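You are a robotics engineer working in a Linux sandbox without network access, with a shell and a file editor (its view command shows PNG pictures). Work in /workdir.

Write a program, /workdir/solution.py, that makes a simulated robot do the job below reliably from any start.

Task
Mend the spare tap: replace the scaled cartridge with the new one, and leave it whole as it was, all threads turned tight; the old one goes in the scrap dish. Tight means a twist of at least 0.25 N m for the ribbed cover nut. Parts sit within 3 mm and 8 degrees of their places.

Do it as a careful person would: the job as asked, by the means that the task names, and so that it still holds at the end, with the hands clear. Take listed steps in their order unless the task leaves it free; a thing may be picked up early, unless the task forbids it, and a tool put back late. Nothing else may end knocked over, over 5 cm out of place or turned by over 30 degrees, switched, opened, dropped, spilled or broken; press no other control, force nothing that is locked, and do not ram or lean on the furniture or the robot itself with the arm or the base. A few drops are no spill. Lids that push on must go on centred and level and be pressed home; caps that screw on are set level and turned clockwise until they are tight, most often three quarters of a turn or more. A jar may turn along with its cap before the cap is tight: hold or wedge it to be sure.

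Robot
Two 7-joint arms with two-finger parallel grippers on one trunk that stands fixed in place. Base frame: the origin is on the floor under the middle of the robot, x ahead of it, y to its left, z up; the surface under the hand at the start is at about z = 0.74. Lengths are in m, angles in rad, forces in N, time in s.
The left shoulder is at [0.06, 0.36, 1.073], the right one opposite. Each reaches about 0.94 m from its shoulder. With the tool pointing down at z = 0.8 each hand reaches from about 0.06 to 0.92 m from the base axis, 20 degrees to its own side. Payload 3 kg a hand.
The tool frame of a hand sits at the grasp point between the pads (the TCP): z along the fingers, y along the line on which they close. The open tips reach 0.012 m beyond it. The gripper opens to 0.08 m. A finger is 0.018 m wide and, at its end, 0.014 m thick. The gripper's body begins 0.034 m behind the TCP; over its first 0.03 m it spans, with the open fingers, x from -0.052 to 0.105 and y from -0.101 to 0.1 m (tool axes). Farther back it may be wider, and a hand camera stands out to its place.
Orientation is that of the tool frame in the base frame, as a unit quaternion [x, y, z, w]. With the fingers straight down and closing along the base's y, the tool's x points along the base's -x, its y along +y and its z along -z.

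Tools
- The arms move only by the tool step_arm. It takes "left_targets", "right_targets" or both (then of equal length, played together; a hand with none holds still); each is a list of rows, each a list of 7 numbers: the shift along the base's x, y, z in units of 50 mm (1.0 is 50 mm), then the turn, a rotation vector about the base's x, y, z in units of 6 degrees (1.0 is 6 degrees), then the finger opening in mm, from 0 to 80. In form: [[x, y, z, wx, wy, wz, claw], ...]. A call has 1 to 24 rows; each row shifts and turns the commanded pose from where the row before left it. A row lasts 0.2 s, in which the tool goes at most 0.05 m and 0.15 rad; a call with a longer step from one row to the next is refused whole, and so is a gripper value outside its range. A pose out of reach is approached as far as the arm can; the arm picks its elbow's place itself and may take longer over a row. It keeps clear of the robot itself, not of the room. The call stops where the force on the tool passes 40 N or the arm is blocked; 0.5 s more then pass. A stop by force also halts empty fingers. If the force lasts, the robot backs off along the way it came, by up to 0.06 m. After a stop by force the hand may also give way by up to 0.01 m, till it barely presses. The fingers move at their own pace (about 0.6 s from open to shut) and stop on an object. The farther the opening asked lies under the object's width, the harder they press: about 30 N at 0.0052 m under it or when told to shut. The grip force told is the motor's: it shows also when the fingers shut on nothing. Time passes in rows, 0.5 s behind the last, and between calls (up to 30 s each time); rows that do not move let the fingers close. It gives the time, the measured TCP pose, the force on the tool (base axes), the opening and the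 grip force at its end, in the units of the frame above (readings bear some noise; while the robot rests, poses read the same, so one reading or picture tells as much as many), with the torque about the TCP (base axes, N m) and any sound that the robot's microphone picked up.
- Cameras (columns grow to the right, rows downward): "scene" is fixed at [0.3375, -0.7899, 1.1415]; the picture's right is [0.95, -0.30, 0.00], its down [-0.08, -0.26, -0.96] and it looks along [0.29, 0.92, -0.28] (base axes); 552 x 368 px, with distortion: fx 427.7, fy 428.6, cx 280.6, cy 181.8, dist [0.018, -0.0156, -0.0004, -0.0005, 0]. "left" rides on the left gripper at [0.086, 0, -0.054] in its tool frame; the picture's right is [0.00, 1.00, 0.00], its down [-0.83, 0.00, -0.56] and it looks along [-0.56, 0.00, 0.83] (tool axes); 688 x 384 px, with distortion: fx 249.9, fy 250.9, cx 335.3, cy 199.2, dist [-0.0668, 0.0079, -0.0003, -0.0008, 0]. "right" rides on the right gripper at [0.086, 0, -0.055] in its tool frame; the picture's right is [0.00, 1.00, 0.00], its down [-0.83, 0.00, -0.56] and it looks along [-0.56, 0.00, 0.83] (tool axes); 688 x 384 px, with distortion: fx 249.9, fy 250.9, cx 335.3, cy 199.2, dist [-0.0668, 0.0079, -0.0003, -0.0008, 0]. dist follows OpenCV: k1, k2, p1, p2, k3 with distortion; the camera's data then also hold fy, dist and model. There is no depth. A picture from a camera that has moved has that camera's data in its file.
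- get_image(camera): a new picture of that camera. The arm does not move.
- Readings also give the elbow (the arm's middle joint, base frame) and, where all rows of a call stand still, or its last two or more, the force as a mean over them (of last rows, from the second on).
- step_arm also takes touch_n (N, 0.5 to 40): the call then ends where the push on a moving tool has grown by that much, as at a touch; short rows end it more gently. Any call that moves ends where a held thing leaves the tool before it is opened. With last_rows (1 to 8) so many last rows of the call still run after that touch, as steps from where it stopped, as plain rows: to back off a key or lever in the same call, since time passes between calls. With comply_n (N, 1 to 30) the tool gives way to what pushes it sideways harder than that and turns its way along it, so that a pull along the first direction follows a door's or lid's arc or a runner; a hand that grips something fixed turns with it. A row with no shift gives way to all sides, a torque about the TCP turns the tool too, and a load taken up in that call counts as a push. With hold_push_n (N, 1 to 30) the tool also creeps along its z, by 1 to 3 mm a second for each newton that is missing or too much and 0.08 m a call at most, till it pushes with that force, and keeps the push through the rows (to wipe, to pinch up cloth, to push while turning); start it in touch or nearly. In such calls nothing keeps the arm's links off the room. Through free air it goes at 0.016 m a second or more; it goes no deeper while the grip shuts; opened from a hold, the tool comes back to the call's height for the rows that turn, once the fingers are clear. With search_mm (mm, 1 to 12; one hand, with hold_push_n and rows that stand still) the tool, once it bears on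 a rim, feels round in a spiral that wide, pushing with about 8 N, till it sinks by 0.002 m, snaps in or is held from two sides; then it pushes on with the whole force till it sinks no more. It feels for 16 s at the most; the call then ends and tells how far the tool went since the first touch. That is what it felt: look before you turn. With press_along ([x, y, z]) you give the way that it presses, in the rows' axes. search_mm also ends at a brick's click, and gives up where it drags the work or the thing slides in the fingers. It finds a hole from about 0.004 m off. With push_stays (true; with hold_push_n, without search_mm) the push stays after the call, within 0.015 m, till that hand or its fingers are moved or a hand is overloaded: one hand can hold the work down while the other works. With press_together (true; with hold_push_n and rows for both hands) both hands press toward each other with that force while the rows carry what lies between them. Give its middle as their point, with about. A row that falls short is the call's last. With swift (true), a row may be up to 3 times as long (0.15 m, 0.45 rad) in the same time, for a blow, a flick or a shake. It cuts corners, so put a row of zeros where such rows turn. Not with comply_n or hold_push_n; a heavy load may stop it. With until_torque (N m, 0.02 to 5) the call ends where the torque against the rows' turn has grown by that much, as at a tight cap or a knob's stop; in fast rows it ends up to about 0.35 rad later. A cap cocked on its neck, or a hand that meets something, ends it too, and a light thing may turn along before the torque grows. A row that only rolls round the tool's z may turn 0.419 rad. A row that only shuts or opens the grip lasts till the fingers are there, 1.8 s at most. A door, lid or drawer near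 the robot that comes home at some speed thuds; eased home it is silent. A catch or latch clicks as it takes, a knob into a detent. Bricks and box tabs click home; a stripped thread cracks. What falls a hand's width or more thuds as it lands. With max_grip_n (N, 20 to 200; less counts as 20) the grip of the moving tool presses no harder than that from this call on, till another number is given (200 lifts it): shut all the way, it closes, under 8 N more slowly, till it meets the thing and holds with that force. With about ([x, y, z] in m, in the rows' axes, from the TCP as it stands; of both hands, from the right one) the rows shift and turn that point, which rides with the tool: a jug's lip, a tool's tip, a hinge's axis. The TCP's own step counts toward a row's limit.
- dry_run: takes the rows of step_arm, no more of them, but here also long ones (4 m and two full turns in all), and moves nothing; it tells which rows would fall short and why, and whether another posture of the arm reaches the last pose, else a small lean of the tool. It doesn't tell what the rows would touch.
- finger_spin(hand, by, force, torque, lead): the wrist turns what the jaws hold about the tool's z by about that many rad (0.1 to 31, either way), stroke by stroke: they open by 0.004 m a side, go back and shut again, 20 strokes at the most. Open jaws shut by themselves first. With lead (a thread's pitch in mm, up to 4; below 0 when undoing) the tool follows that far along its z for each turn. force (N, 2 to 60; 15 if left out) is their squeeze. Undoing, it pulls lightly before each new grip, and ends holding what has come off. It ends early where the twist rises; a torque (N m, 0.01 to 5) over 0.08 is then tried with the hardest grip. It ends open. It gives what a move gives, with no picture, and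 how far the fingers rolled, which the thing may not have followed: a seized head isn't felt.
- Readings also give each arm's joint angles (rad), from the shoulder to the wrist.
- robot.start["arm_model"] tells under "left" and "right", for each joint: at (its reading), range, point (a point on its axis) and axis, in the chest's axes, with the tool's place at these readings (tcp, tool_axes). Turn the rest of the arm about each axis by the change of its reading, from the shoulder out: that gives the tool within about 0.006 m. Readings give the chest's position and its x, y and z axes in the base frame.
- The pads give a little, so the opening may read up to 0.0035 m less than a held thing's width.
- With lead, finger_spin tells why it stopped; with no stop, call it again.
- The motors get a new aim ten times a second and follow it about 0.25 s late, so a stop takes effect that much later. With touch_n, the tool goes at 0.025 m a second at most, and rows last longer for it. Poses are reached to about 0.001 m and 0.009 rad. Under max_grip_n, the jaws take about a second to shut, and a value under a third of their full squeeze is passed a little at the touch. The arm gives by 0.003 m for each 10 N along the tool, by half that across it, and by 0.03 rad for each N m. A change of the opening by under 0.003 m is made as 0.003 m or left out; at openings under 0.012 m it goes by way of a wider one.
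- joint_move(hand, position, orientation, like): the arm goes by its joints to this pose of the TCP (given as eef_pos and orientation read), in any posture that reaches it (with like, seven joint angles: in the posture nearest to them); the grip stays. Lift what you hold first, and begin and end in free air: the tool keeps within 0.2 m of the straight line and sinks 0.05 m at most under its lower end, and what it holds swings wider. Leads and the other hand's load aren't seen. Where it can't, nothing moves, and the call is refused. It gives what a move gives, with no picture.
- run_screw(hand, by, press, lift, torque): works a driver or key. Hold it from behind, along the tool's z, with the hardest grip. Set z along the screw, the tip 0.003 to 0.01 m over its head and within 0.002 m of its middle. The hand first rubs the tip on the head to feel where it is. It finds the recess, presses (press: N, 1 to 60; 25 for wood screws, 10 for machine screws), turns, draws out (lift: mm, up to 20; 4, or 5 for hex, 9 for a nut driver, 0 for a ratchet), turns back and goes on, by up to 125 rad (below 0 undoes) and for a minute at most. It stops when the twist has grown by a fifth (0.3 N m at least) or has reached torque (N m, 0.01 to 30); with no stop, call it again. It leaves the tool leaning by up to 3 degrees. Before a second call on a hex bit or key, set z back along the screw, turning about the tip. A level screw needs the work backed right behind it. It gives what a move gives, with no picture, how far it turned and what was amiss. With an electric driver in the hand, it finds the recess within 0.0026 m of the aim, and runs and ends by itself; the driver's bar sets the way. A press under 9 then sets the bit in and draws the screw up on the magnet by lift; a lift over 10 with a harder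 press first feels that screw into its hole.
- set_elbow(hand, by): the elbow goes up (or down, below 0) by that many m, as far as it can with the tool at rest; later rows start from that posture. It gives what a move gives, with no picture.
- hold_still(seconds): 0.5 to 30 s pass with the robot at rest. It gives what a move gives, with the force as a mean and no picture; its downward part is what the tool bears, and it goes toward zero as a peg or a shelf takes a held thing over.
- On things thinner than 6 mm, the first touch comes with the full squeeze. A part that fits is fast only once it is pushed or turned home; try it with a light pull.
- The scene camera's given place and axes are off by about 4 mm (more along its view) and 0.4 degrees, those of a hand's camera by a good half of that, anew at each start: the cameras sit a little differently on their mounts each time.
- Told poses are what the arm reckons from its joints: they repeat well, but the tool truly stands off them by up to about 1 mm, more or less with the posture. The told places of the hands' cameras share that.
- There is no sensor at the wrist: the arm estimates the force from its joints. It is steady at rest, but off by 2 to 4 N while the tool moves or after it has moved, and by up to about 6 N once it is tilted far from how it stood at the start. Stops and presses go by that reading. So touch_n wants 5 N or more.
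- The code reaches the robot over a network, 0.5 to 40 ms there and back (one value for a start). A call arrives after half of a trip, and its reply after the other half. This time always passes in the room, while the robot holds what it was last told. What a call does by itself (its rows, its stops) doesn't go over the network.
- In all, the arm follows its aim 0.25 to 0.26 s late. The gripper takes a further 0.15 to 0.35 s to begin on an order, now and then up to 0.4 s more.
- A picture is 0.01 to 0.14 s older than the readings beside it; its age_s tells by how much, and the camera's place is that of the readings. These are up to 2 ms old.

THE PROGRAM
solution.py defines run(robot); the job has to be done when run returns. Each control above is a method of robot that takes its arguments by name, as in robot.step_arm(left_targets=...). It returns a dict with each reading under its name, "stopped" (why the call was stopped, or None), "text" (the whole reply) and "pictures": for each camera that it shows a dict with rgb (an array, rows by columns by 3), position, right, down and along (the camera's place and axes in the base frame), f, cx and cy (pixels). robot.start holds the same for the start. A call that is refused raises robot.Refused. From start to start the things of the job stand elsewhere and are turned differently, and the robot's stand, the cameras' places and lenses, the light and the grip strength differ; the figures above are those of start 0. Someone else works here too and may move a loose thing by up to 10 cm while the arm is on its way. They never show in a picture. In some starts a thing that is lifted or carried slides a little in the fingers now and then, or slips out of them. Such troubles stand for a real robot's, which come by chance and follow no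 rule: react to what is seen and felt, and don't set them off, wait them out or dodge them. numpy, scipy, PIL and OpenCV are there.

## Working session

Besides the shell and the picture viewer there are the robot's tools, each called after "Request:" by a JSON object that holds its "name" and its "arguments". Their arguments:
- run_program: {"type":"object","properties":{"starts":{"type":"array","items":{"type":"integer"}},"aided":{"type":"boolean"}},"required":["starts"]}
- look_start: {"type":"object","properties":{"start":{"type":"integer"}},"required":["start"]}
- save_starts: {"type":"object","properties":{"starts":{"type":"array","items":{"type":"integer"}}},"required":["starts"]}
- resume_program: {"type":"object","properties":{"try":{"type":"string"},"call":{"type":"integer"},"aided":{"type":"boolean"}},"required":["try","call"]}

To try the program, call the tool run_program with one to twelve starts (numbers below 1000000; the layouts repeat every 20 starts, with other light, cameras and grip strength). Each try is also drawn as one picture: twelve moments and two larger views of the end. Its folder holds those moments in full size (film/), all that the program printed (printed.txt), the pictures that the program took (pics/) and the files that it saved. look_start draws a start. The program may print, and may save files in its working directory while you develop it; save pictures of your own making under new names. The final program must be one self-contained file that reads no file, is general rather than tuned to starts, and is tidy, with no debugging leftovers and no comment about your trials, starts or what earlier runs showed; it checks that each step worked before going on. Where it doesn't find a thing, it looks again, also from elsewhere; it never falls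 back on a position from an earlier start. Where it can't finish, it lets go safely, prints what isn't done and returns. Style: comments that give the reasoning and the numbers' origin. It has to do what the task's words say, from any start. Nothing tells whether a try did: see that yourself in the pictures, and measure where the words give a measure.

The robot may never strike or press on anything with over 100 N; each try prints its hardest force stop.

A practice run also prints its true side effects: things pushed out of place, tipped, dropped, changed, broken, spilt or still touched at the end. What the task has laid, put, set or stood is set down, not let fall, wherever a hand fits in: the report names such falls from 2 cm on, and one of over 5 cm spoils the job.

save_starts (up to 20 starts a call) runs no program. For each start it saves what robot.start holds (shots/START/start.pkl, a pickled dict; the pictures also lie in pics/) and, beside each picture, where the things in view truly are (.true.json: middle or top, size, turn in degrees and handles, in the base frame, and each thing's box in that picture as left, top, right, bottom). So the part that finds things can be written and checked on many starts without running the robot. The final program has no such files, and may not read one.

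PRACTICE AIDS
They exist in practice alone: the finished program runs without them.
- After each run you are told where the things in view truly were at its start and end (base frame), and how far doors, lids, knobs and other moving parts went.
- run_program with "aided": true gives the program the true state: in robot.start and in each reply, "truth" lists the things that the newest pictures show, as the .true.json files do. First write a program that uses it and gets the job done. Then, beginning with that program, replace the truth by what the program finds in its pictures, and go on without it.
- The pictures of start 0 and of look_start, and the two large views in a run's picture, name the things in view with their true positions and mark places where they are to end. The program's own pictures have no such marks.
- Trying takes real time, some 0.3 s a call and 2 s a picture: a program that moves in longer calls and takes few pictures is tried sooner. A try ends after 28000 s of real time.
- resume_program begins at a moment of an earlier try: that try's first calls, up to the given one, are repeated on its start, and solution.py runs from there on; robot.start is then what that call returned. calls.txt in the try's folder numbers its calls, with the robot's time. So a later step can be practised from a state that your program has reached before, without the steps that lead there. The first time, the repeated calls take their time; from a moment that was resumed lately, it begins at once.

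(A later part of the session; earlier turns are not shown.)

```bash
cd /workdir && cat src/f_bench.py
```

```text
# ---------------------------------------------------------------- work on the bench

def looking_at(point, yaw, tilt, distance):
    """The stance that shows point above the fingers: 23 degrees off the tool's axis, where the camera's is at 34."""
    axes = tool(stance(point, yaw, tilt)).axes
    return stance(point - axes @ (distance * rot('y', -23) @ UP + CAMERA), yaw, tilt)


def resting_stance(model, grasp, spot, yaw, tilt):
    """The stance in which a part held with this grasp just touches down, centred on spot."""
    points = tool(stance(np.zeros(3), yaw, tilt)) @ grasp @ model.outline
    return stance(spot - at((points.min(0) + points.max(0)) / 2, points[:, 2].min()), yaw, tilt)


def best_tilt(model, grasp, lean):
    """The hand's tilt that brings the held part nearest to this lean, with a lever level, and what is then missing.
    The hand mustn't meet the bench: the camera sets the limit on one side and the gripper's body on the other."""
    def missing(tilt):
        pose = Pose(rot('y', tilt) @ DOWN, np.zeros(3)) @ grasp
        slope = heading((np.hypot(*pose.axes[:2, 0]), pose.axes[2, 0])) if model is HANDLE and lean else 0
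        return abs(pose.lean - lean) + abs(slope)

    spot, nothing = TABLE * UP, np.zeros((0, 3))
    for tilt in sorted(range(-33, 61, 3), key=missing):
        if clearance(tool(resting_stance(model, grasp, spot, 0, tilt)), 0.06, nothing) >= SAFE:
            return tilt, missing(tilt)
    return 0, 180


def lying_grasps(model, pose):
    """Ways to take a part that isn't upright: (merit, stance, width). Best is across its waist, with a closing line
    about which it can be turned over. Where that has no room, any other pinch will do to move it, the nearer to
    its middle the better."""
    along = heading(pose.axes[:, 2]) if pose.lean < 135 else pose.yaw + 90
    turns = range(0, 360, 180 if pose.lean < 135 or model is HANDLE else 30)
    found = [(-0.0001 * abs(tilt), drawn_back(stance(pose @ (0, 0, model.waist[0]), along + turn, tilt), 0.004),
              model.waist[1]) for turn in turns for tilt in range(-30, 56, 5)]
    for point, turn, tilt, back in itertools.product(model.spine, range(0, 360, 30), (-25, 0, 25, 45), (0.004, 0.016)):
        hand = tool(drawn_back(stance(pose @ point, along + turn, tilt), back))
        pinch = model.pinched(hand.inverse() @ pose)
        if pinch:
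            merit = -0.03 - 0.5 * np.linalg.norm(point - model.middle) - 0.0003 * abs(tilt)
            found.append((merit, stance(hand @ (0, pinch[0], 0), along + turn, tilt), pinch[1]))
    return found


def upright_grasps(model, pose):
    """Ways to take an upright part by its stem, rim or hub, best from straight above: (merit, stance, width)."""
    if model is NUT:
        turns = [(0, turn) for turn in range(0, 360, 15)]
    elif model is HANDLE:  # the fingers beside the lever, or up to 25 degrees off that
        turns = [(-0.0004 * abs(off) - 0.004 * (side == 0), side + off) for side in (0, 180) for off in (-25, 0, 25)]
    else:  # the flats of the stem
        turns = [(0, turn) for turn in range(0, 360, 90)]
    # A slanting grip only serves to move a part out of a tight place; its lower edge needs 2.5 mm more room.
    return [(merit - 0.04 * (tilt != 0) - 0.001 * abs(tilt),
             stance(pose @ (0, 0, model.hold[0] + 0.0025 * (tilt != 0)), pose.yaw + turn, tilt), model.hold[1])
            for merit, turn in turns for tilt in (0, 15, -15, 30, -30, 45)]


class Bench:
    """Looking, travelling, picking up and setting down.

    Plans are ranked by a merit in metres of clearance: what else matters is priced by the clearance that it is worth.
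    """

    def __init__(self, robot):
        readings = dict(robot.start)
        self.robot = robot
        self.arms = [Arm(robot, name, readings) for name in ('right', 'left')]
        self.arm = self.main = self.arms[0]         # the arm over the bench, and the one that works on the tap
        self.tap = None                             # on the bench under the tap's axis, with x along the lever
        self.parts = {}                             # each loose thing's last known pose, unless held or dropped
        self.fixed = self.cells = np.zeros((0, 3))  # all else that stands there, and the bench itself
        self.held = self.grasp = None               # the part in the fingers, and its pose in the tool frame
        self.fallen = set()                         # parts that have slipped and may lie any way
        self.misses = []                            # stances from which a part wasn't caught

    # ------------------------------------------------------------ where things are

    def seated(self, model):
        return self.tap.shifted(model.seat * UP)

    def entry(self, model):
        """The height at which a part's foot is level with what it goes into or over: the rim, or the stem's top."""
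        return RIM if model in (NEW, OLD) else TABLE + NEW.seat + NEW.top

    def on_tap(self, pose):
        return apart(pose.origin, self.tap.origin) < 0.015 and pose.origin[2] > TABLE + 0.06 and pose.upright

    def in_dish(self, point):
        """Whether point is over the dish's flat bottom, 90 by 66 mm."""
        return DISH in self.parts and (abs((self.parts[DISH].inverse() @ point)[:2]) < (0.045, 0.033)).all()

    def floor(self, point):
        """The height of what a thing there rests on: the tap, its block, the dish's bottom or the bench."""
        if apart(point, self.tap.origin) < 0.024:
            return RIM
        if (abs((self.tap.inverse() @ point)[:2]) < (0.05, 0.06)).all():
            return TABLE + 0.03
        return TABLE + 0.004 * self.in_dish(point)

    def obstacles(self, but=None, fixtures=(BLOCK, TAP)):
        points = [pose @ model.outline for model, pose in self.parts.items() if model is not but]
        return np.vstack([self.fixed, *points] + [self.tap @ shape for shape in fixtures if self.tap])

    # ------------------------------------------------------------ travelling

    def gap(self, stances, obstacles, claw, grasp=None):
        """The least clearance over these stances; with grasp, that of the held part too."""
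        load = None
        if grasp:
            points = grasp @ self.held.outline
            load = (points.min(0), points.max(0))
        return min(clearance(tool(where), claw / 1000, obstacles, load) for where in stances)

    def route(self, goal):
        """Up, across and down: across at the least height that keeps 2 cm from everything, so that a part that
        slips doesn't fall far. A hand that leans by over 25 degrees comes upright for the crossing, since leaning
        and turning at once can wind the wrist up against its stops."""
        start, obstacles = self.arm.here, self.obstacles()
        for height in itertools.count(max(start[2], goal[2]), 0.015):
            up, over = (raised(end, height - end[2]) for end in (start, goal))
            across = [up, *(stance(end[:3], end[3], end[4] * (abs(end[4]) < 26)) for end in (up, over)), over]
            stances = [s for a, b in legs(up, across) for s in between(a, b, 0.025, 12)]
            if height > OVERHEAD + 0.05 or self.gap(stances, obstacles, self.arm.claw, self.grasp) >= 0.02:
                return across + [goal]

    def travel(self, goal):
        """Goes there by the route, at two thirds of the speed while carrying."""
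        self.arm.follow(lambda: self.route(goal), 0.03 if self.held else 0.045)

    @staticmethod
    def park(arm):
        """Up and out to the arm's own side, where the other one never comes."""
        aside = stance((0.35, 0.50 * arm.side, PARKED), 0)
        arm.follow(lambda: [raised(arm.here, max(OVERHEAD - arm.height, 0)), aside], 0.045)

    def use(self, arm):
        """Only one arm is over the bench at a time."""
        if arm is not self.arm:
            self.park(self.arm)
            self.arm = arm

    def choose(self, options):
        """Of (merit, arm, stances, ...), the best whose stances that arm really reaches and gets back from."""
        options = [option for option in options if max(map(option[1].strain, option[2])) < 1]
        for option in sorted(options, key=lambda o: 0.01 * max(map(o[1].strain, o[2])) - o[0])[:20]:
            self.use(option[1])
            there = self.route(option[2][0])
            if self.arm.manages(there + option[2][1:] + there[:1:-1]):
                return option
        return None

    # ------------------------------------------------------------ looking

    def survey(self, shift=0.0):
        """Eight views from overhead, each arm over its own half of the bench: two from its near edge and two from
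        its middle, so that little stays hidden. The second time round they are all shifted a little."""
        views = []
        for arm in sorted(self.arms, key=lambda arm: arm is self.main):
            self.use(arm)
            inner, outer = (0.15, 0.40) if arm.side > 0 else (-0.05, -0.28)
            for x, y, yaw in ((0.38, outer, 0), (0.42, inner, 0), (0.64, inner, 150), (0.66, outer, 170)):
                self.travel(stance((x - shift, y + shift, OVERHEAD), -yaw * arm.side, 15))
                views.append(arm.look())
        return views

    def views_of(self, point):
        """Two close views: one from straight above (a tilt of 23), or as nearly as can be, and one slanting from
        at least 22 degrees away. An open line of sight counts most, then the arm whose camera has been set right."""
        obstacles, views, taken = self.obstacles(), [], []
        screens = obstacles[apart(obstacles, point) > 0.035]
        # Room is left for a part that may lie on the tap unknown.
        obstacles = np.vstack([obstacles, self.seated(NEW).shifted(0.035 * UP) @ NEW.outline])
        for tilts in ((23, 8, 38), (-7, 8)):
            options = []
            for arm, turn, tilt, span in itertools.product(self.arms, range(-120, 121, 30), tilts, (0.19, 0.24, 0.3)):
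                where = looking_at(point, arm.easy_yaw(point) + turn, tilt, span)
                line = (tool(where) @ CAMERA - point) / span
                if any(line @ other > 0.93 for other in taken) or arm.strain(where) > 1:
                    continue
                along = np.clip((screens - point) @ line, 0, span)
                open_view = min(np.linalg.norm(screens - point - along[:, None] * line, axis=1).min(), 0.035)
                if self.gap([where, raised(where, 0.05)], obstacles, arm.claw) > 0.02:
                    merit = (2 * open_view - 0.1 * span - 0.0007 * abs(tilt - tilts[0]) + 0.03 * (arm is self.main)
                             - 0.00005 * abs(where[3] - arm.here[3]))
                    options.append((merit, arm, [where], line))
            option = self.choose(options)
            if option:
                self.travel(option[2][0])
                views.append(self.arm.look())
                taken.append(option[3])
        return views

    def candidates(self, views, model, near=None):
        """Poses that the part may have in these views, the likeliest first. Near a given place means within 20 cm,
        twice what someone else may have moved it."""
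        known = self.obstacles(but=DISH, fixtures=[] if model in (NEW, OLD) else [TAP])
        bench, heights = cKDTree(self.cells), (0.02, 0.04, 0.06) if model in self.fallen else (0.02,)
        views = [view.without(known, bench) for view in views]
        places = [place for place in likely_places(views, model, heights)
                  if bench.query(at(place, TABLE))[0] < 0.025 and apart(place, self.tap.origin) < 0.5
                  and (near is None or apart(place, near) < 0.2)]
        places = places[:8] if near is None else places[:5] + [near]
        rests = [model.resting(views, place, self.floor(place)) for place in places]
        poses = [found[0] for found in rests]
        if model in self.fallen:
            # A free pose always fits a little better than one at rest, so it has to win by 15 %.
            starts = list(zip(places[:3], rests)) + [(at(self.tap.origin, RIM + 0.02), [])]
            least = 1.15 * max([pose.explains for pose in poses] + [0])
            poses += [pose for pose in (model.tumbled(views, place, found) for place, found in starts)
                      if pose.explains > least and (pose @ model.outline)[:, 2].min() > TABLE - 0.006]
        return sorted((pose for pose in poses if pose.explains > 0.4 * model.enough[1]), key=lambda p: -p.explains)

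    def inspect(self, model, place):
        """Looks closely at a place; the part's pose if it is there or near. A part over 25 mm from the middle of
        the views is looked at anew."""
        for _ in range(3):
            views = self.views_of(at(place, self.floor(place) + 0.025))
            poses = self.candidates(views, model, place) if views else []
            if not poses:
                return None
            if apart(poses[0] @ model.middle, place) < 0.025:
                pose = self.refine(views, model, poses[0])
                return pose if pose.agrees >= model.enough[0] and poses[0].explains >= model.enough[1] else None
            place = poses[0] @ model.middle
        return None

    @staticmethod
    def refine(views, model, pose):
        """Fits with all samples. The key gives the new cartridge's heading, the square stem that of the old one,
        and the dots give the handle's axis."""
        if model in (NEW, OLD) and pose.upright:
            pose = model.fit(views, pose, (2, 2, 0, 0, 0, 0))
            if model is NEW:
                pose = Pose(rot('z', key_heading(views, pose.origin)), pose.origin)
            return model.fit(views, pose, (0.7, 0.7, 0, 0, 0, 0 if model is NEW else 25))
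        pose = model.fit(views, pose, (2, 2, 0, 0, 0, 0 if model is NUT and not 20 < pose.lean < 160 else 4))
        if model is HANDLE and pose.upright:
            dots = pose @ (0, 0, HANDLE.top)
            seen = sightings(views, dots)
            if seen:
                pose.origin[:2] = solve_dots(seen, dots)[0][:2]
        return pose

    def feel(self, model, push=0):
        """Lowers the fingertips onto the tap: how far the part stands above its seat. For the nut they are opened
        just wider than the cartridge; where the part is absent they go 8 mm deeper or meet something 6 mm lower.
        With push (N), they then press with that force for 1.6 s."""
        self.use(self.main)
        arm, top = self.arm, self.seated(model) @ (0, 0, model.top + TIPS)
        touching = arm.stance_for(Pose(self.tap.axes @ rot('z', 180) @ DOWN, top))  # the fingers beside the lever
        arm.claw = 39 if model is NUT else 0
        self.travel(raised(touching, 0.045))
        arm.stand()
        arm.lower(raised(touching, -0.008))
        rise = arm.height - touching[2]
        if push:
            arm.stand(8, hold_push_n=push)
        arm.go(raised(arm.here, 0.03), step=0.02)
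        return rise

    def search(self, model, last):
        """A part that was on the tap, or has slipped, is felt for there, since chrome on chrome doesn't show. It
        is then looked for where it last was, or under the hand, and at last all over the bench, twice."""
        place = last @ model.middle if last else self.arm.pose.origin
        if model is not DISH and (not last or self.on_tap(last)):
            rise = self.feel(model)
            if rise > -0.002:
                return self.seated(model).shifted(max(rise, 0) * UP)
        pose = self.inspect(model, place)
        for shift in (0.0, 0.04):
            for guess in [] if pose else self.candidates(self.survey(shift), model)[:3]:
                pose = pose or self.inspect(model, guess @ model.middle)
        return pose

    def find(self, model):
        """Where the part is now. While it is sought, its last pose must not blank it out of the views."""
        last, pose = self.parts.pop(model, None), None
        try:
            pose = self.search(model, last)
        finally:
            if pose or last:
                self.parts[model] = pose or last
        if not pose:
            raise Missing(model.name)
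        return pose

    # ------------------------------------------------------------ picking up

    def plan_pick(self, model, pose, suits):
        """The best grasp by clearance and by suits(arm, stance), with the fingers 22 mm wider than the part, or 10
        where it is tight. The last 7 cm are gone by touch, so there the hand may be a cell into the map, which
        errs on the large side; but that is the last choice. So is a grasp like one that has missed. No wall of the
        dish may come between the fingers, or it would be carried off too."""
        obstacles, own, options = self.obstacles(but=model), pose @ model.outline, []
        walls = self.parts[DISH] @ DISH.outline
        grasps = (upright_grasps if pose.upright else lying_grasps)(model, pose)
        for arm, (merit, where, width) in itertools.product(self.arms, grasps):
            where = arm.stance_for(tool(where))
            before = drawn_back(where, 0.07)
            if arm.strain(where) > 1 or not pose.upright and clearance(tool(where), width + 0.012, own) < SAFE:
                continue
            merit += 0.04 * (arm is self.main) + suits(arm, where)
            merit -= 0.06 * sum((abs(where - miss) < (0.02, 0.02, 0.02, 10, 8)).all() for miss in self.misses)
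            for spare in {min(spare, 80 - width * 1000) for spare in (22, 10)}:
                claw = width * 1000 + spare
                slow = self.gap([where, drawn_back(where, 0.02), drawn_back(where, 0.045)], obstacles, claw)
                fast = self.gap([before, raised(before, 0.05)], obstacles, claw)
                caught = (abs(tool(where).inverse() @ walls) < (0.012, claw / 2000 + 0.003, TIPS + 0.003)).all(1).any()
                if fast > SAFE / 2 and slow > -CELL and not caught:
                    options.append((merit + 0.0004 * spare + min(slow, fast, 0.025) + 10 * min(slow - SAFE, 0),
                                    arm, [before, where], claw, width))
        return self.choose(options)

    def pick(self, model, suits=lambda arm, where: 0):
        """Takes the part from where it was last seen; False if it wasn't there or wasn't caught."""
        pose = self.parts[model]
        option = self.plan_pick(model, pose, suits)
        if not option:
            return False
        _, arm, (before, where), claw, width = option
        arm.claw = claw
        self.travel(before)
        # It may have been moved while the arm was on its way. The fingers hide some of it, so little is asked.
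        if not self.on_tap(pose) and model.rate([arm.look()], pose).agrees < 0.3 * model.enough[0]:
            return self.missed(model, where)
        if not arm.lower(where, 8.0):
            arm.settle(where)
        if arm.short_of(where) > 0.005 or not arm.grip(width):
            arm.open(claw)
            arm.go(before, step=0.02)
            return self.missed(model, where)
        closing = arm.pose.axes[:, 1]  # shutting has drawn the part to the middle of the fingers
        self.take(model, pose.shifted(closing * (closing @ (arm.pose.origin - where[:3]))))
        return True

    def missed(self, model, where):
        print(f'The {model.name} could not be taken where it had been seen.')
        self.misses.append(where)
        return False

    def take(self, model, pose):
        """Notes that the fingers hold this part and lifts it slowly: off the tap until it clears the stem or the rim
        by 12 mm, off the bench by 15 mm."""
        arm = self.arm
        self.held, self.grasp = model, arm.pose.inverse() @ pose
        self.parts.pop(model, None)
        lift = self.entry(model) - pose.origin[2] + 0.012 if self.on_tap(pose) else 0
        arm.go(raised(arm.here, max(lift, 0.015)), step=0.008)

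    # ------------------------------------------------------------ setting down

    def free_spots(self):
        """A dozen bare places (merit, spot), 35 mm apart and in easy reach: the roomy ones near the tap first.
        Room beyond 10 cm, half the hand's width, is of no use."""
        cells = self.cells[::3]
        room = cKDTree(self.obstacles()[:, :2]).query(cells[:, :2])[0]
        border = np.minimum(cells - self.cells.min(0), self.cells.max(0) - cells)[:, :2].min(1) + 0.02
        merit = np.minimum(np.minimum(room, border), 0.10) - 0.15 * apart(cells, self.tap.origin)
        spots = []
        for k in np.argsort(-merit)[:600]:
            spot = at(cells[k], TABLE)
            if (self.main.strain(stance(spot, self.main.easy_yaw(spot))) < 0.85
                    and all(apart(spot, other) > 0.035 for _, other in spots)):
                spots.append((merit[k], spot))
        return spots[:12]

    def set_down(self, spots, tilt, early=np.inf):
        """Lowers the held part on the best of these spots with the hand at this tilt, and lets go once it touches,
        unless that is more than early metres too high."""
        arm, obstacles, options = self.arm, self.obstacles(), []
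        claw, plan = min(arm.width * 1000 + 14, 80), cKDTree(obstacles[:, :2])
        for (merit, spot), turn in itertools.product(spots, range(-135, 136, 15)):
            where = resting_stance(self.held, self.grasp, spot, arm.easy_yaw(spot) + turn, tilt)
            if arm.strain(where) < 0.9:
                load = (tool(where) @ self.grasp) @ self.held.outline[::3]
                gap = min(self.gap([where, raised(where, 0.04), drawn_back(where, 0.05)], obstacles, claw),
                          plan.query(load[:, :2])[0].min() + 0.005)
                if gap > -CELL / 2:
                    worth = merit + min(gap, 0.03) + 8 * min(gap - SAFE, 0) - 0.0001 * abs(where[3] - arm.here[3])
                    options.append((worth, arm, [raised(where, 0.03), where, drawn_back(where, 0.06)]))
        option = self.choose(options)
        if not option:
            return False
        above, where, _ = option[2]
        self.travel(above)
        arm.lower(raised(where, -0.015))
        if arm.height > where[2] + early:
            return False
        self.let_go(claw)
        return True

    def let_go(self, claw):
        """Opens to claw (mm) and draws the fingers back clear of the part."""
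        arm = self.arm
        self.parts[self.held] = arm.pose @ self.grasp
        self.held = self.grasp = None
        arm.open(claw)
        arm.go(drawn_back(arm.here, 0.06), step=0.02)

    def put_aside(self, tilt=None):
        """Sets the held part down on the bench: with the hand at this tilt if there is room, else as it is held,
        and failing all that, on whatever is right below."""
        arm, spots = self.arm, self.free_spots()
        if not any(self.set_down(spots, t) for t in (tilt, arm.here[4], 0) if t is not None):
            arm.lower(raised(arm.here, TABLE - arm.height))
            self.let_go(arm.opening * 1000 + 14)

    def turn_over(self, model):
        """Turns a lying part by a quarter turn at most, from its head to its side or from there to its foot. The
        hand swings from one limit that the bench sets to the other; the part tips the last 8 degrees by itself, or 30
        at a pinch. If the grasp doesn't allow even that, the part is only moved into the open."""
        pose = self.parts[model]
        lean = 0 if pose.lean < 135 else 90

        def suits(_, where):
            return -0.004 * np.clip(best_tilt(model, tool(where).inverse() @ pose, lean)[1] - 8, 0, 22)

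        if self.pick(model, suits):
            tilt, missing = best_tilt(model, self.grasp, lean)
            self.put_aside(tilt if missing < 30 else None)
```

```bash
cd /workdir && cat src/g_job.py; sed -n 380,500p runs/045_start226/calls.txt | tr '\n' ';'
```

```text
# ---------------------------------------------------------------- the job

SWING = 100                       # a stroke on the nut goes this far either side of the middle of the wrist's range
STROKE = PITCH * 2 * SWING / 360  # what the nut travels in one
TIGHT = 0.35                      # N m: the 0.25 asked for, and 0.1 for the error of the torque's estimate


class Job(Bench):
    """Each step tells whether its check has shown it to be done; if not, it is called again."""

    def __init__(self, robot):
        super().__init__(robot)
        self.ready = False     # all parts have been found
        self.scrapped = False  # the scaled cartridge has been set down in the dish
        self.retakes = 0       # attempts to take it out again after it has fallen in
        self.zero = None       # what feel gives on the tight nut: the error of this arm's heights at the tap

    # ------------------------------------------------------------ finding things

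    def prepare(self):
        """Maps the bench and finds the tap, the dish and the spare before anything is touched."""
        self.tap, self.parts = None, {}
        for arm in self.arms:
            self.park(arm)
        views = self.survey(0.04 if len(self.cells) else 0.0)
        standing, self.cells = carve(views)
        self.fixed = np.zeros((0, 3))
        dots = self.spot_tap(views)
        if dots is None:
            return False
        dishes, spares = self.candidates(views, DISH), self.candidates(views, NEW)
        if not (dishes and spares):
            return False
        # The tap and the spare have shapes of their own, so their blurred shadows are taken out of the map.
        standing = standing[cKDTree(self.obstacles()[:, :2]).query(standing[:, :2])[0] > 0.03]
        self.parts[DISH], self.fixed = dishes[0], standing
        # One arm does it all, so that its errors cancel: the one with the shorter reach to the farthest place.
        places = [at(pose.origin, TABLE + 0.06) for pose in (self.tap, dishes[0], spares[0])]
        self.main = min(self.arms, key=lambda arm: max(np.linalg.norm(place - arm.shoulder) for place in places))
        if not self.measure_tap(dots):
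            return False
        for guess in spares[:3]:
            self.fixed = standing[apart(standing, guess @ NEW.middle) > 0.034]
            pose = self.inspect(NEW, guess @ NEW.middle)
            if pose:
                self.parts[NEW], self.ready = pose, True
                return True
        return False

    def place_tap(self, dots, yaw):
        self.tap = Pose(rot('z', yaw), at(dots, TABLE))
        self.parts.update({model: self.seated(model) for model in (OLD, NUT, HANDLE)})

    def spot_tap(self, views):
        """The pair of dots that most views agree on, anywhere in both arms' reach. Anything at another height,
        like the drawings on the leaflets, falls on a different place in each view."""
        pairs = [(strength, (red + blue) / 2, heading(red - blue) + 90) for view in views
                 for strength, red, blue in dot_pairs(view, np.array([0.55, 0.0, DOTS_Z]), 0.3, 3)]
        if not pairs:
            return None
        votes = [sum(s for s, p, y in pairs if apart(p, point) < 0.012 and abs(wrap(y - yaw)) < 30)
                 for _, point, yaw in pairs]
        _, dots, yaw = pairs[int(np.argmax(votes))]
        self.place_tap(dots, yaw)
        return dots

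    def measure_tap(self, dots):
        """Five close views of the dots, across half a turn of the wrist, part the camera's error from their place."""
        self.use(self.main)
        arm, views = self.arm, []
        for turn, tilt, distance in ((-90, 20, 0.15), (-90, -10, 0.13), (0, 10, 0.13), (90, 25, 0.2), (90, -5, 0.13)):
            self.travel(looking_at(dots, arm.easy_yaw(dots) - turn * arm.side, tilt, distance))
            views.append(arm.look())
        seen = sightings(views, dots)
        if len(seen) < 4:
            return False
        dots, yaw, misfit = solve_dots(seen, dots, arm.camera)
        self.place_tap(dots, yaw)
        return misfit < 1.0

    # ------------------------------------------------------------ taking the tap apart

    def take_off(self, model):
        """Takes a part off the tap, if it is on it, and sets it aside."""
        if self.on_tap(self.parts[model]):
            if not (self.unscrew() if model is NUT else self.pick(model)):
                self.find(model)
                return False
            self.put_aside()
        return True

    def on_nut(self, rise, turn):
        """The stance round the nut when it is this far above its seat, turned from the middle of the wrist's range."""
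        point = self.seated(NUT) @ (0, 0, NUT.hold[0] + rise)
        return stance(point, self.main.easy_yaw(point) + turn)

    def grip_nut(self, where, arriving=False):
        """Grips the nut, coming down on it or swinging back round it with 6 mm to spare on each side."""
        arm = self.arm
        if arriving:
            arm.claw = 70
            self.travel(raised(where, 0.04))
            if arm.lower(where, 8.0):
                raise Blocked()
        else:
            arm.open(64)
        arm.settle(where)
        if not arm.grip(NUT.hold[1]):
            raise Blocked()

    def free_hand(self):
        """Lets go of something that is fixed."""
        arm = self.arm
        arm.open(max(arm.claw, arm.opening * 1000 + 16))
        arm.go(drawn_back(arm.here, 0.06), step=0.02)

    def centre_on_nut(self):
        """Gripping the fixed nut draws the hand onto its axis along the closing line; three headings fix the axis."""
        arm, lines, reached = self.arm, [], []
        for turn in (SWING, 0, -SWING):
            self.grip_nut(self.on_nut(0, turn), arriving=not lines)
            lines.append(arm.pose.axes[:2, 1])
            reached.append(lines[-1] @ arm.pose.origin[:2])
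        self.tap = Pose(self.tap.axes, at(np.linalg.lstsq(np.array(lines), np.array(reached), rcond=None)[0], TABLE))

    def unscrew(self):
        """Turns the nut off in strokes that rise with the thread. From the last half turn on, each ends with a pull
        of 4 mm: a nut that is still on its thread leaves that to the arm's give, some 8 N, and doesn't come."""
        arm, felt = self.main, self.feel(NUT)
        untouched = self.zero is None
        if untouched:
            self.centre_on_nut()
            self.zero = felt
        rise = max(felt - self.zero, 0)
        for stroke in range(12):  # twice the strokes that the thread takes
            self.grip_nut(self.on_nut(rise, -SWING), arriving=stroke == 0 and not untouched)
            if stroke or rise < THREAD:
                rise += STROKE * (rise < THREAD)
                arm.move(self.on_nut(rise, SWING), pressing=True)
            if rise > THREAD - PITCH / 2:
                end = as_stance(arm.aim, arm.here[3])
                arm.move(raised(end, 0.004), step=0.002, pressing=True)
                if arm.height > end[2] + 0.0025:
                    self.take(NUT, arm.pose @ Pose(DOWN, (0, 0, NUT.hold[0])))
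                    return True
                arm.move(end, step=0.002, pressing=True)
        self.free_hand()
        return False

    def scrap_old(self):
        """Sets the scaled cartridge down in the dish; the next call then has to see it there. One that has fallen
        in is taken again and set down properly, unless six attempts at that fail. A touch over 8 mm above the
        bottom is the dish's rim."""
        dish, pose = self.find(DISH), self.find(OLD)
        if self.in_dish(pose @ (0, 0, OLD.waist[0])):
            if self.scrapped or self.retakes == 6:
                return True
            self.retakes += 1
        self.scrapped = False
        if not self.pick(OLD):
            return False
        spots = [(-0.3 * np.hypot(x, y), dish @ (x, y, 0.004)) for x in (-0.022, 0, 0.022) for y in (-0.011, 0, 0.011)]
        self.scrapped = self.set_down(spots, self.arm.here[4], 0.008)
        return False

    # ------------------------------------------------------------ putting it together

    def fetch(self, model):
        """Takes a part upright in the main hand, and gives the stance in which it is home. Where that can't be done
        at once, the part is first taken off the tap, turned over or moved into the open, and the answer is None."""
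        def home(arm, grasp):
            return arm.stance_for(self.seated(model) @ grasp.inverse())

        def suits(arm, where):  # the wrist has to have the turn left that brings a key or a lever into line
            return -0.06 * (model is not NUT and arm.strain(home(arm, tool(where).inverse() @ pose)) > 0.9)

        pose = self.find(model)
        if self.on_tap(pose):
            self.take_off(model)
        elif not pose.upright:
            self.turn_over(model)
        elif self.pick(model, suits):
            if self.arm is self.main and abs(self.arm.here[4]) < 5:
                return self.on_nut(0, SWING) if model is NUT else home(self.arm, self.grasp)
            self.put_aside()
        return None

    def lower_onto_tap(self, home):
        """Lines the held part up 4 mm over its entry and lowers it until it touches, at the latest 6 mm past home."""
        arm, clear = self.arm, self.entry(self.held) - self.seated(self.held).origin[2]
        self.travel(raised(home, clear + 0.012))
        arm.settle(raised(home, clear + 0.004), step=0.01)
        arm.lower(raised(home, -0.006))

    def work_in(self, home, within, rim):
        """Where the held part has stopped short, feels round for the hole (0) while it is higher than rim, and turns
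        it up to 12 degrees either way, in steps smaller than the key's play of 6. Tells how far it is above home."""
        arm = self.arm
        for turn in (0, 0, 4, 4, 4, -16, -4, -4, 0, 12):
            if arm.height - home[2] < within:
                break
            if turn:
                arm.turn(turn, hold_push_n=6)
            elif arm.height - home[2] > rim:
                arm.stand(2, hold_push_n=8, search_mm=8)
        return arm.height - home[2]

    def seat_new(self):
        """The cartridge only reaches its seat with the key in its slot, so its height shows that it sits right.
        It isn't let go unless it is well inside the bore, which is 30 mm deep."""
        home = self.fetch(NEW)
        if home is None:
            return False
        self.lower_onto_tap(home)
        if self.work_in(home, 0.0015, 0.010) > 0.012:
            return False
        self.let_go(30)
        return abs(self.feel(NEW) - self.zero) < 0.002

    def twist(self):
        """Turns the nut on in steps of 3 degrees across one rib or more; the highest twist that it stands, against
        the reading with the fingers open. They slip on the ribs at about twice the twist asked for, sparing the thread.
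        """
        arm, readings = self.arm, []
        for _ in range(12):
            arm.turn(-3)
            readings.append(arm.reading('torque')[2])
        arm.open(64)
        return max(readings) - arm.reading('torque')[2]

    def screw_nut_on(self):
        home = self.fetch(NUT)
        if home is None:
            return False
        arm = self.arm
        self.lower_onto_tap(home)
        self.let_go(64)
        # Let go, the nut should lie level on the start of its thread. If it stands over 2 mm higher it has caught
        # on the rim: grips from two sides draw it onto the axis.
        rise = self.feel(NUT) - self.zero
        for turn in (SWING - 90, SWING) * 2:
            if rise < THREAD + 0.002:
                break
            self.grip_nut(self.on_nut(rise, turn), arriving=True)
            arm.lower(self.on_nut(0, turn))
            self.free_hand()
            rise = self.feel(NUT) - self.zero
        if not 0 <= rise < THREAD + 0.002:
            return False
        # The first two strokes bear down by 1 mm, so that the thread takes. It can't be tight before the fifth.
        for stroke in range(10):
            self.grip_nut(self.on_nut(rise, SWING), arriving=stroke == 0)
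            rise = max(rise - STROKE, 0)
            stopped = arm.move(self.on_nut(rise - 0.001 * (stroke < 2), -SWING), pressing=True, until_torque=TIGHT)
            if stroke >= 4 and (stopped or stroke > 4) and (twist := self.twist()) > TIGHT:
                print(f'The cover nut stands a twist of {twist:.2f} N m.')
                self.free_hand()
                self.parts[NUT] = self.seated(NUT)
                return abs(self.feel(NUT) - self.zero) < PITCH / 2  # a cocked nut is stiff too, but stands higher
        return False

    def press_handle_on(self):
        """Sets the handle on the stem and presses it home with the fingertips; its detent takes 20 N. The catch
        snaps as it takes, but may pop out again as a hard press ends, and a light touch then puts it back.
        The limits are those of the task, 3 mm and 8 degrees, less 3 degrees for the error of the pictures."""
        home = self.fetch(HANDLE)
        if home is None:
            return False
        arm = self.arm
        arm.heard = ''
        self.lower_onto_tap(home)
        if self.work_in(home, 0.003, 0.003) > 0.008:
            return False
        self.let_go(66)
        for push in (25, 0, 0, 30, 0, 0, 0):
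            rise = self.feel(HANDLE, push) - self.zero
            if not push and arm.heard.rfind('snap') > arm.heard.rfind('pop'):
                break
        else:
            return False
        home = self.parts[HANDLE] = self.seated(HANDLE)
        arm.claw = 80
        views = self.views_of(home @ (0.04, 0, 0.03)) if abs(rise) < 0.003 else []  # the middle of the lever
        return bool(views) and abs(wrap(HANDLE.fit(views, home, (0, 0, 0, 0, 0, 6)).yaw - home.yaw)) < 5

    # ------------------------------------------------------------ carrying on after a mishap

    def recover(self):
        """After a failed attempt: what is still held is set down, and what has slipped is found again."""
        arm = self.arm
        if self.held:
            arm.stand()  # empty fingers get the time to shut
        if self.held and arm.opening > 0.004:
            arm.width = arm.opening
            arm.go(raised(arm.here, 0.04), step=0.008)
            self.put_aside()
        elif arm.claw == 0 and arm.opening > 0.004:
            self.free_hand()
        if self.held:
            print(f'The {self.held.name} has slipped from the fingers.')
            self.fallen.add(self.held)
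        self.held = self.grasp = None
        for model in (HANDLE, NUT, OLD, NEW):
            if self.ready and model not in self.parts:
                self.find(model)

    def persist(self, step, attempts):
        """Repeats a step until its own check says that it has worked."""
        for _ in range(attempts):
            try:
                self.recover()
                if step():
                    return True
            except Slipped:
                continue
            except (Blocked, self.robot.Refused):
                print('The hand did not get where it was sent.')
        return False

    def withdraw(self):
        self.arm.open(80)
        self.park(self.arm)
        return True

    def mend(self):
        """Setting a fallen part upright uses up to four attempts, so the later steps are given more of them."""
        steps = [('find the tap, the dish and the spare', self.prepare, 3),
                 ('pull the handle off', lambda: self.take_off(HANDLE), 6),
                 ('unscrew the cover nut', lambda: self.take_off(NUT), 6),
                 ('put the scaled cartridge in the dish', self.scrap_old, 14),
                 ('seat the new cartridge', self.seat_new, 14),
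                 ('screw the cover nut tight', self.screw_nut_on, 14),
                 ('press the handle on', self.press_handle_on, 14),
                 ('see that no fall has upset the dish', lambda: self.fallen <= {OLD} or self.scrap_old(), 8)]
        try:
            while steps and self.persist(*steps[0][1:]):
                steps.pop(0)
        except Missing as name:
            print(f'The {name} is nowhere to be seen.')
        finally:
            self.ready = False
            self.persist(self.withdraw, 3)
            if self.retakes and not self.scrapped:
                print('The scaled cartridge has fallen into the dish and could not be set down there anew.')
            print('Not done: ' + '; '.join(step[0] for step in steps) + '.' if steps else 'The tap is mended.')


def run(robot):
    Job(robot).mend()
380 601.9 s step_arm;381 603.4 s step_arm;382 604.5 s step_arm;383 605.6 s step_arm;384 606.9 s step_arm;385 607.0 s dry_run;386 611.5 s step_arm;387 612.2 s step_arm;388 617.7 s step_arm;389 618.6 s step_arm;390 619.0 s dry_run;391 619.0 s dry_run;392 621.7 s step_arm;393 621.8 s get_image;394 621.9 s dry_run;395 621.9 s dry_run;396 623.6 s step_arm;397 623.6 s get_image;398 626.5 s dry_run;399 626.6 s dry_run;400 628.7 s step_arm;401 628.7 s get_image;402 634.0 s step_arm;403 637.0 s step_arm;404 637.7 s step_arm;405 639.3 s step_arm;406 640.2 s step_arm;407 640.2 s dry_run;408 641.6 s step_arm;409 642.3 s step_arm;410 642.3 s dry_run;411 644.5 s step_arm;412 645.2 s step_arm;413 650.5 s step_arm;414 651.6 s step_arm;415 652.6 s step_arm;416 652.9 s dry_run;417 653.0 s dry_run;418 655.3 s step_arm;419 655.3 s get_image;420 655.5 s dry_run;421 655.5 s dry_run;422 657.4 s step_arm;423 657.4 s get_image;424 660.9 s dry_run;425 660.9 s dry_run;426 664.8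 s step_arm;427 664.9 s get_image;428 665.0 s dry_run;429 665.0 s dry_run;430 667.2 s step_arm;431 667.2 s get_image;432 671.1 s dry_run;433 671.2 s dry_run;434 673.3 s step_arm;435 673.3 s get_image;436 673.5 s dry_run;437 673.5 s dry_run;438 675.6 s step_arm;439 675.7 s get_image;440 684.0 s dry_run;441 684.0 s dry_run;442 687.3 s step_arm;443 687.3 s get_image;444 691.7 s step_arm;445 692.9 s step_arm;446 693.6 s step_arm;447 694.3 s step_arm;448 694.8 s dry_run;449 694.9 s dry_run;450 699.5 s step_arm;451 699.5 s get_image;452 699.7 s dry_run;453 699.7 s dry_run;454 701.8 s step_arm;455 701.8 s get_image;456 709.4 s dry_run;457 709.5 s dry_run;458 712.7 s step_arm;459 712.7 s get_image;460 717.3 s step_arm;461 718.4 s step_arm;462 719.1 s step_arm;463 719.8 s step_arm;464 720.3 s dry_run;465 720.3 s dry_run;466 725.1 s step_arm;467 725.1 s get_image;468 725.3 s dry_run;469 725.3 s dry_run;470 727.5 s step_arm;471 727.5 s get_image;472 735.3 s dry_run;473 735.4 s dry_run;474 738.7 s step_arm;475 738.7 s get_image;476 743.5 s step_arm;477 744.6 s step_arm;478 745.3 s step_arm;479 746.0 s step_arm;480 746.6 s dry_run;481 746.6 s dry_run;482 751.5 s step_arm;483 751.5 s get_image;484 751.7 s dry_run;485 751.7 s dry_run;486 753.8 s step_arm;487 753.8 s get_image;488 761.7 s dry_run;489 761.8 s dry_run;490 765.1 s step_arm;491 765.1 s get_image;492 769.6 s step_arm;493 770.8 s step_arm;494 771.5 s step_arm;495 772.2 s step_arm;496 772.7 s dry_run;497 772.8 s dry_run;498 777.6 s step_arm;499 777.6 s get_image;500 777.8 s dry_run;
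```

View /workdir/runs/045_start226/film.png

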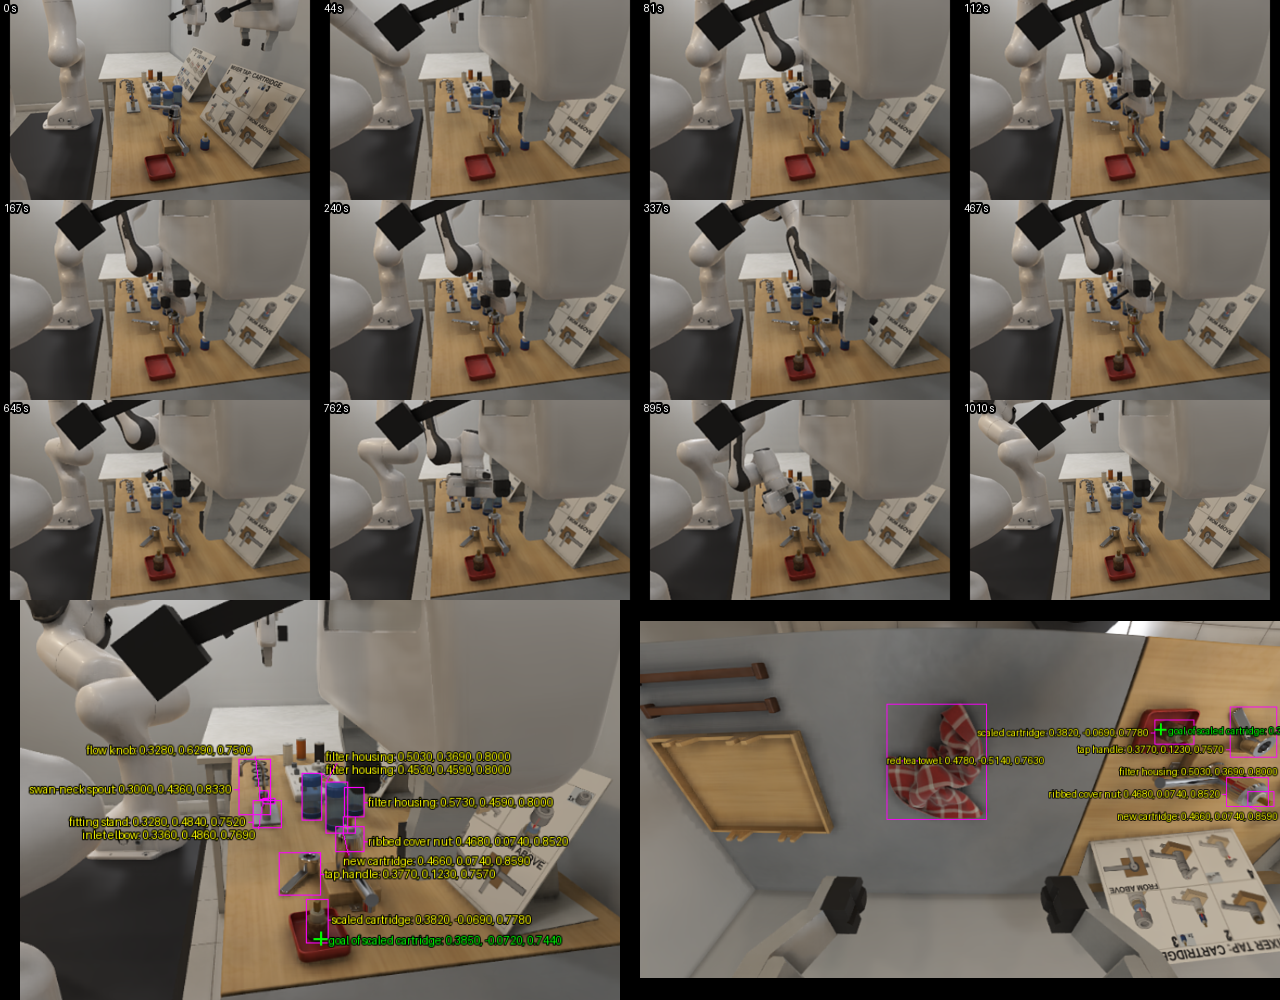

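```bash
cd /workdir && cp solution.py dev/final_2.py && cat > solution.py <<'EOF'
def run(robot):
    print(robot.start['text'])
EOF
```

```text
(no output)
```

Request:
{"name": "resume_program", "arguments": {"try": "045_start226", "call": 444}}

```text
start 226: the program ran to its end; ended at 692 s after 0 calls; force stops 0; side effects: none; picture: runs/046_start226/film.png
truly, at the start (base frame, m): new cartridge middle [0.578, 0.025, 0.774], turned 161.0 degrees; ribbed cover nut middle [0.468, 0.074, 0.852], turned -90.0 degrees; tap handle middle [0.429, 0.074, 0.892], turned -90.0 degrees; scrap dish top [0.385, -0.072, 0.744], turned 94.0 degrees; filter housing middle [0.503, 0.369, 0.8], turned 90.0 degrees; filter housing middle [0.573, 0.459, 0.8], turned 90.0 degrees; filter housing middle [0.453, 0.459, 0.8], turned 90.0 degrees; leaflet middle [0.765, 0.095, 0.873], turned -84.0 degrees; swan-neck spout middle [0.3, 0.436, 0.833], turned -90.0 degrees
truly, at the end (base frame, m): new cartridge middle [0.466, 0.074, 0.859], turned -89.0 degrees; ribbed cover nut middle [0.468, 0.074, 0.852], turned -128.0 degrees; tap handle middle [0.377, 0.123, 0.757], turned 142.0 degrees; scaled cartridge middle [0.382, -0.069, 0.778], turned -128.0 degrees; scrap dish top [0.385, -0.072, 0.744], turned 94.0 degrees; filter housing middle [0.503, 0.369, 0.8], turned 90.0 degrees; scrap dish middle [0.385, -0.072, 0.751], turned -86.0 degrees; filter housing middle [0.453, 0.459, 0.8], turned 90.0 degrees; filter housing middle [0.573, 0.459, 0.8], turned 90.0 degrees; leaflet middle [0.765, 0.095, 0.873], turned -84.0 degrees; red tea towel middle [0.478, -0.514, 0.763], its own corners [[0.444, -0.43, 0.741], [0.386, -0.519, 0.742],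 [0.445, -0.635, 0.754], [0.613, -0.434, 0.741]], 19% lying open
time_s: 691.7
left_eef_pos: [0.3861, 0.1661, 0.8024]
left_orientation: [0.321, 0.923, -0.069, 0.203]
left_ft_force: [-1.8, -0.6, -0.7]
left_torque: [-0.06, -0.25, 0.17]
left_opening: 0.0663
left_grip_force: 0.0
left_joint angles: [-2.424, -0.347, 2.852, 2.925, -0.335, -0.572, 0.119]
left_elbow: [0.213, 0.258, 1.3429]
left hand out of reach, approached as far as the arm can: row 19 (row 19: joint 3, 6 at its end (1 is at the shoulder); short by 0.003 m and 0.0 rad)
right_eef_pos: [0.3492, -0.501, 1.1494]
right_orientation: [-0.002, 1.0, -0.001, 0.001]
right_ft_force: [0.7, -1.2, 0.8]
right_torque: [0.03, 0.14, 0.12]
right_opening: 0.0799
right_grip_force: 0.0
right_joint angles: [-0.628, -0.773, 0.134, 2.552, 0.094, 1.358, -0.555]
right_elbow: [-0.065, -0.2559, 1.3561]
left joints allow a turn about the tool's z of: [3.84, -1.92]
chest position: [0.0002, -0.0002, 1.0731]
chest axes: [[1.0, 0.0, -0.0001], [0.0, 1.0, 0.0], [0.0001, 0.0, 1.0]]
```

```bash
cd /workdir && cp -r src src_v4 && head -40 src/a_head.py && cat dev/debug.py && cat dev/fake.py dev/p.py && grep -n "misses\|missed" src/*.py dev/*.py | grep -v "^dev/final"
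```

```text
"""Mends the spare tap: handle off, cover nut off, scaled cartridge into the dish, new one in, nut tight, handle on.

The hand cameras map the bench and find each loose part by fitting its shape to the colours that they see. Touch
gives what pictures can't: the tap's axis, how deep a part sits, and the nut's twist. Every step ends with a check
and is repeated until that holds; a part that has been moved or has slipped is looked for and set upright again.

Lengths are in metres and angles in degrees unless a comment says otherwise. Figures of the robot are those of its
description. The parts' sizes are measured on the parts themselves; where they stand is always found anew.
"""
import copy
import functools
import itertools

import cv2
import numpy as np
from scipy import ndimage
from scipy.optimize import least_squares
from scipy.spatial import cKDTree
from scipy.spatial.transform import Rotation

TABLE = 0.740                             # the bench's top
UP = np.array([0.0, 0.0, 1.0])
DOWN = np.diag([-1.0, 1.0, -1.0])         # the tool's axes with the fingers down and closing along y
CAMERA = np.array([0.086, 0.0, -0.054])   # a hand's camera in its tool frame
TIPS = 0.012                              # the fingertips beyond the TCP
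OVERHEAD = 1.06                           # TCP height at which the fingertips clear the leaflets, 27 cm tall, by 4 cm
PARKED = 1.15                             # the same with 9 cm more, for a held part and the sag of a joint move
SAFE = 0.008                              # a gap that covers the error of the map (half a cell) and of the arm

RIM = TABLE + 0.115                       # the top of the tap's body
DOTS_Z = TABLE + 0.1636                   # the red and the blue dot on the handle, either side of the tap's axis
DOT_GAP = 0.008
PITCH = 0.002                             # of the cover nut's thread
THREAD = 3 * PITCH                        # the nut's travel from loose to tight


# ---------------------------------------------------------------- geometry

def rot(axis, degrees):
    """Rotation matrix (or a stack of them) about x, y or z."""


# ---------------- development only ----------------
import pickle as _pk, traceback as _tb, time as _tm
np.set_printoptions(precision=4, suppress=True, linewidth=170)
_S = dict(n=0, truth={}, log=open('log.txt', 'w'), job=None, depth=0, t=0, calls=0)
def LOG(*a):
    print('%4.0f' % _S['t'] + '  ' * _S['depth'], *a, file=_S['log'], flush=True)
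def _f(x):
    if isinstance(x, Pose):
        return 'P(%s y%.1f l%.1f%s)' % ((x.origin * 1000).round(1), x.yaw, x.lean, ' ag%.2f ex%.0f []' % (x.agrees, x.explains) if x.explains else '')
    if isinstance(x, (Model, Arm)): return x.name
    if isinstance(x, View): return 'V%d' % x.n
    if isinstance(x, np.ndarray): return str(np.r_[x[:3] * 1000, x[3:]].round(1)) if x.shape in ((5,), (3,)) else 'arr%s' % (x.shape,)
    if isinstance(x, (list, tuple)): return '[' + ','.join(map(_f, x[:2])) + (',..' if len(x) > 2 else '') + ']'
    if isinstance(x, float): return '%.4g' % x
    return '' if callable(x) else str(x)
def _truth(name):
    key = {'cover nut': 'ribbed cover nut', 'handle': 'tap handle'}.get(name, name)
    t = _S['truth'].get(key)
    return 'T%s y%s t%s z%s @V%d' % (t.get('centre'), t.get('yaw'), t.get('tilt'), t.get('foot_top_z'), t['n']) if t else ''
def _wrap(cls, name, quiet=False):
    f = getattr(cls, name)
    def g(self, *a, **k):
        if not quiet: LOG(name + '(' + ', '.join(map(_f, a[:3])) + ')')
        _S['depth'] += 1
        try: r = f(self, *a, **k)
        except Exception as e:
            LOG('!!', name, repr(e)); raise
        finally: _S['depth'] -= 1
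        m = next((x for x in a if isinstance(x, Model)), None) or getattr(self, 'held', None)
        extra = ''
        if cls is Arm:
            extra = '@%s F%s T%s op%.1f g%s' % (_f(self.here), self.reading('ft_force'), self.reading('torque')[2], self.opening * 1000, self.reading('grip_force'))
        elif m and name in ('inspect', 'in_hand', 'find'):
            extra = _truth(m.name) + (' hand ' + _f(self.arm.here) + ' grasp ' + _f(self.grasp) if name == 'in_hand' else '')
        if r is not None or quiet: LOG((name + '(' + ', '.join(map(_f, a[:2])) + ')' if quiet else '') + ' ->', _f(r), extra)
        return r
    setattr(cls, name, g)
for _n in 'inspect survey pick set_down prepare take_off scrap_old seat_new screw_nut_on press_handle_on turn_over'.split(): _wrap(Job, _n)
for _n in 'feel plan_pick centre_on_nut candidates twist work_in'.split(): _wrap(Job, _n, True)
_fit = Model.fit
def fit(self, views, pose, spread, *a, **k):
    r = _fit(self, views, pose, spread, *a, **k)
    if self is HANDLE and spread == (0, 0, 0, 0, 0, 6): LOG('final handle', _f(r), _truth('handle'))
    return r
Model.fit = fit
for _n in ('lower', 'grip', 'turn', 'unwind'): _wrap(Arm, _n, True)
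_note, _look = Arm.note, Arm.look
def note(self, reply):
    _S['t'] = reply.get('time_s', _S['t']); _S['calls'] += 1
    for line in reply['text'].split('\n'):
        if line.startswith(('heard', 'fingers rolled')): LOG('  <<', line)
        if 'out of reach' in line: LOG('  !! reach', line[-110:])
    if reply['stopped'] and 'as was asked' not in reply['stopped']: LOG('  << stopped', reply['stopped'][:110], reply.get(self.name + '_eef_pos'))
    t = reply.get('truth')
    for x in (t.get('things', []) if isinstance(t, dict) else t) or []:
        if 'centre' in x: _S['truth'][x['name']] = dict(x, n=_S['n'])
    return _note(self, reply)
def look(self):
    v = _look(self); v.n = _S['n']; _S['n'] += 1
    p = dict(v.picture); rgb = p.pop('rgb'); job = _S['job']
    cv2.imwrite('V%03d.png' % v.n, rgb[:, :, ::-1])
    pl = lambda q: (q.axes, q.origin) if q else None
    _pk.dump(dict(p=p, side=self.name, hand=pl(self.pose), opening=self.opening, mount=self.camera.mount, wood=self.camera.wood,
                  truth={k: t for k, t in _S['truth'].items() if t['n'] == v.n}, tap=pl(job.tap), grasp=pl(job.grasp), parts={m.name: pl(q) for m, q in job.parts.items()}, held=job.held and job.held.name, fallen=[m.name for m in job.fallen]), open('V%03d.pkl' % v.n, 'wb'))
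    return v
Arm.note, Arm.look = note, look
_init = Job.__init__
def init(self, robot): _S['job'] = self; _init(self, robot)
Job.__init__ = init
_run = run
def run(robot):
    t0 = _tm.time()
    try: _run(robot)
    except Exception:
        LOG(_tb.format_exc()); print(_tb.format_exc()[-150:])
    job = _S['job']
    _pk.dump((job.fixed, job.cells), open('map.pkl', 'wb'))
    LOG('END tap', _f(job.tap), job.main.name, 'mount', job.main.camera.mount, 'pics', _S['n'], 'real %.0f' % (_tm.time() - t0), 'cpu %.0f' % _tm.process_time())

# fake drops: PLAN = list of (model name, which carry of that model, share of the way)
_F = dict(count={}, plan=None)
_travel = Job.travel
def travel(self, goal):
    if _F['plan'] is None:
        rng = np.random.default_rng(int(abs(self.robot.start['pictures']['scene']['position'][0]) * 1e6) + SEED)
        _F['plan'] = {key: rng.uniform(0.15, 0.9) for key in PLAN}
    if self.held:
        n = _F['count'][self.held.name] = _F['count'].get(self.held.name, 0) + 1
        share = _F['plan'].get((self.held.name, n))
        if share:
            arm = self.arm; pts = [arm.here] + self.route(goal)
            st = [s for a, b in zip(pts, pts[1:]) for s in between(a, b, 0.03, 7.5)]
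            rows = arm.rows(arm.pose, st); k = max(1, int(share * len(rows)))
            LOG('FAKE drop', self.held.name, 'at', _f(st[k - 1]))
            w = arm.width * 1000; arm.width = None
            if k > 2: arm.play(rows[:k - 2])
            rest = rows[max(k - 2, 0):k + 2]
            for r in rest: r[6] = min(w + 8, 80)
            arm.play(rest); arm.stand(); arm.stand()
            raise Slipped()
    return _travel(self, goal)
Job.travel = travel
SEED = 3
PLAN = [('new cartridge', 1), ('handle', 1), ('cover nut', 1)]
src/f_bench.py:79:        self.misses = []                            # stances from which a part wasn't caught
src/f_bench.py:297:        errs on the large side; but that is the last choice. So is a grasp like one that has missed. No wall of the
src/f_bench.py:308:            merit -= 0.06 * sum((abs(where - miss) < (0.02, 0.02, 0.02, 10, 8)).all() for miss in self.misses)
src/f_bench.py:330:            return self.missed(model, where)
src/f_bench.py:336:            return self.missed(model, where)
src/f_bench.py:341:    def missed(self, model, where):
src/f_bench.py:343:        self.misses.append(where)
dev/sol.py:909:        self.misses = []                            # stances from which a part wasn't caught
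dev/sol.py:1130:        errs on the large side; but that is the last choice. So is a grasp like one that has missed."""
dev/sol.py:1139:            merit -= 0.06 * sum((abs(where - miss) < (0.02, 0.02, 0.02, 10, 8)).all() for miss in self.misses)
dev/sol.py:1160:            self.misses.append(where)
dev/sol.py:1165:            self.misses.append(where)
```

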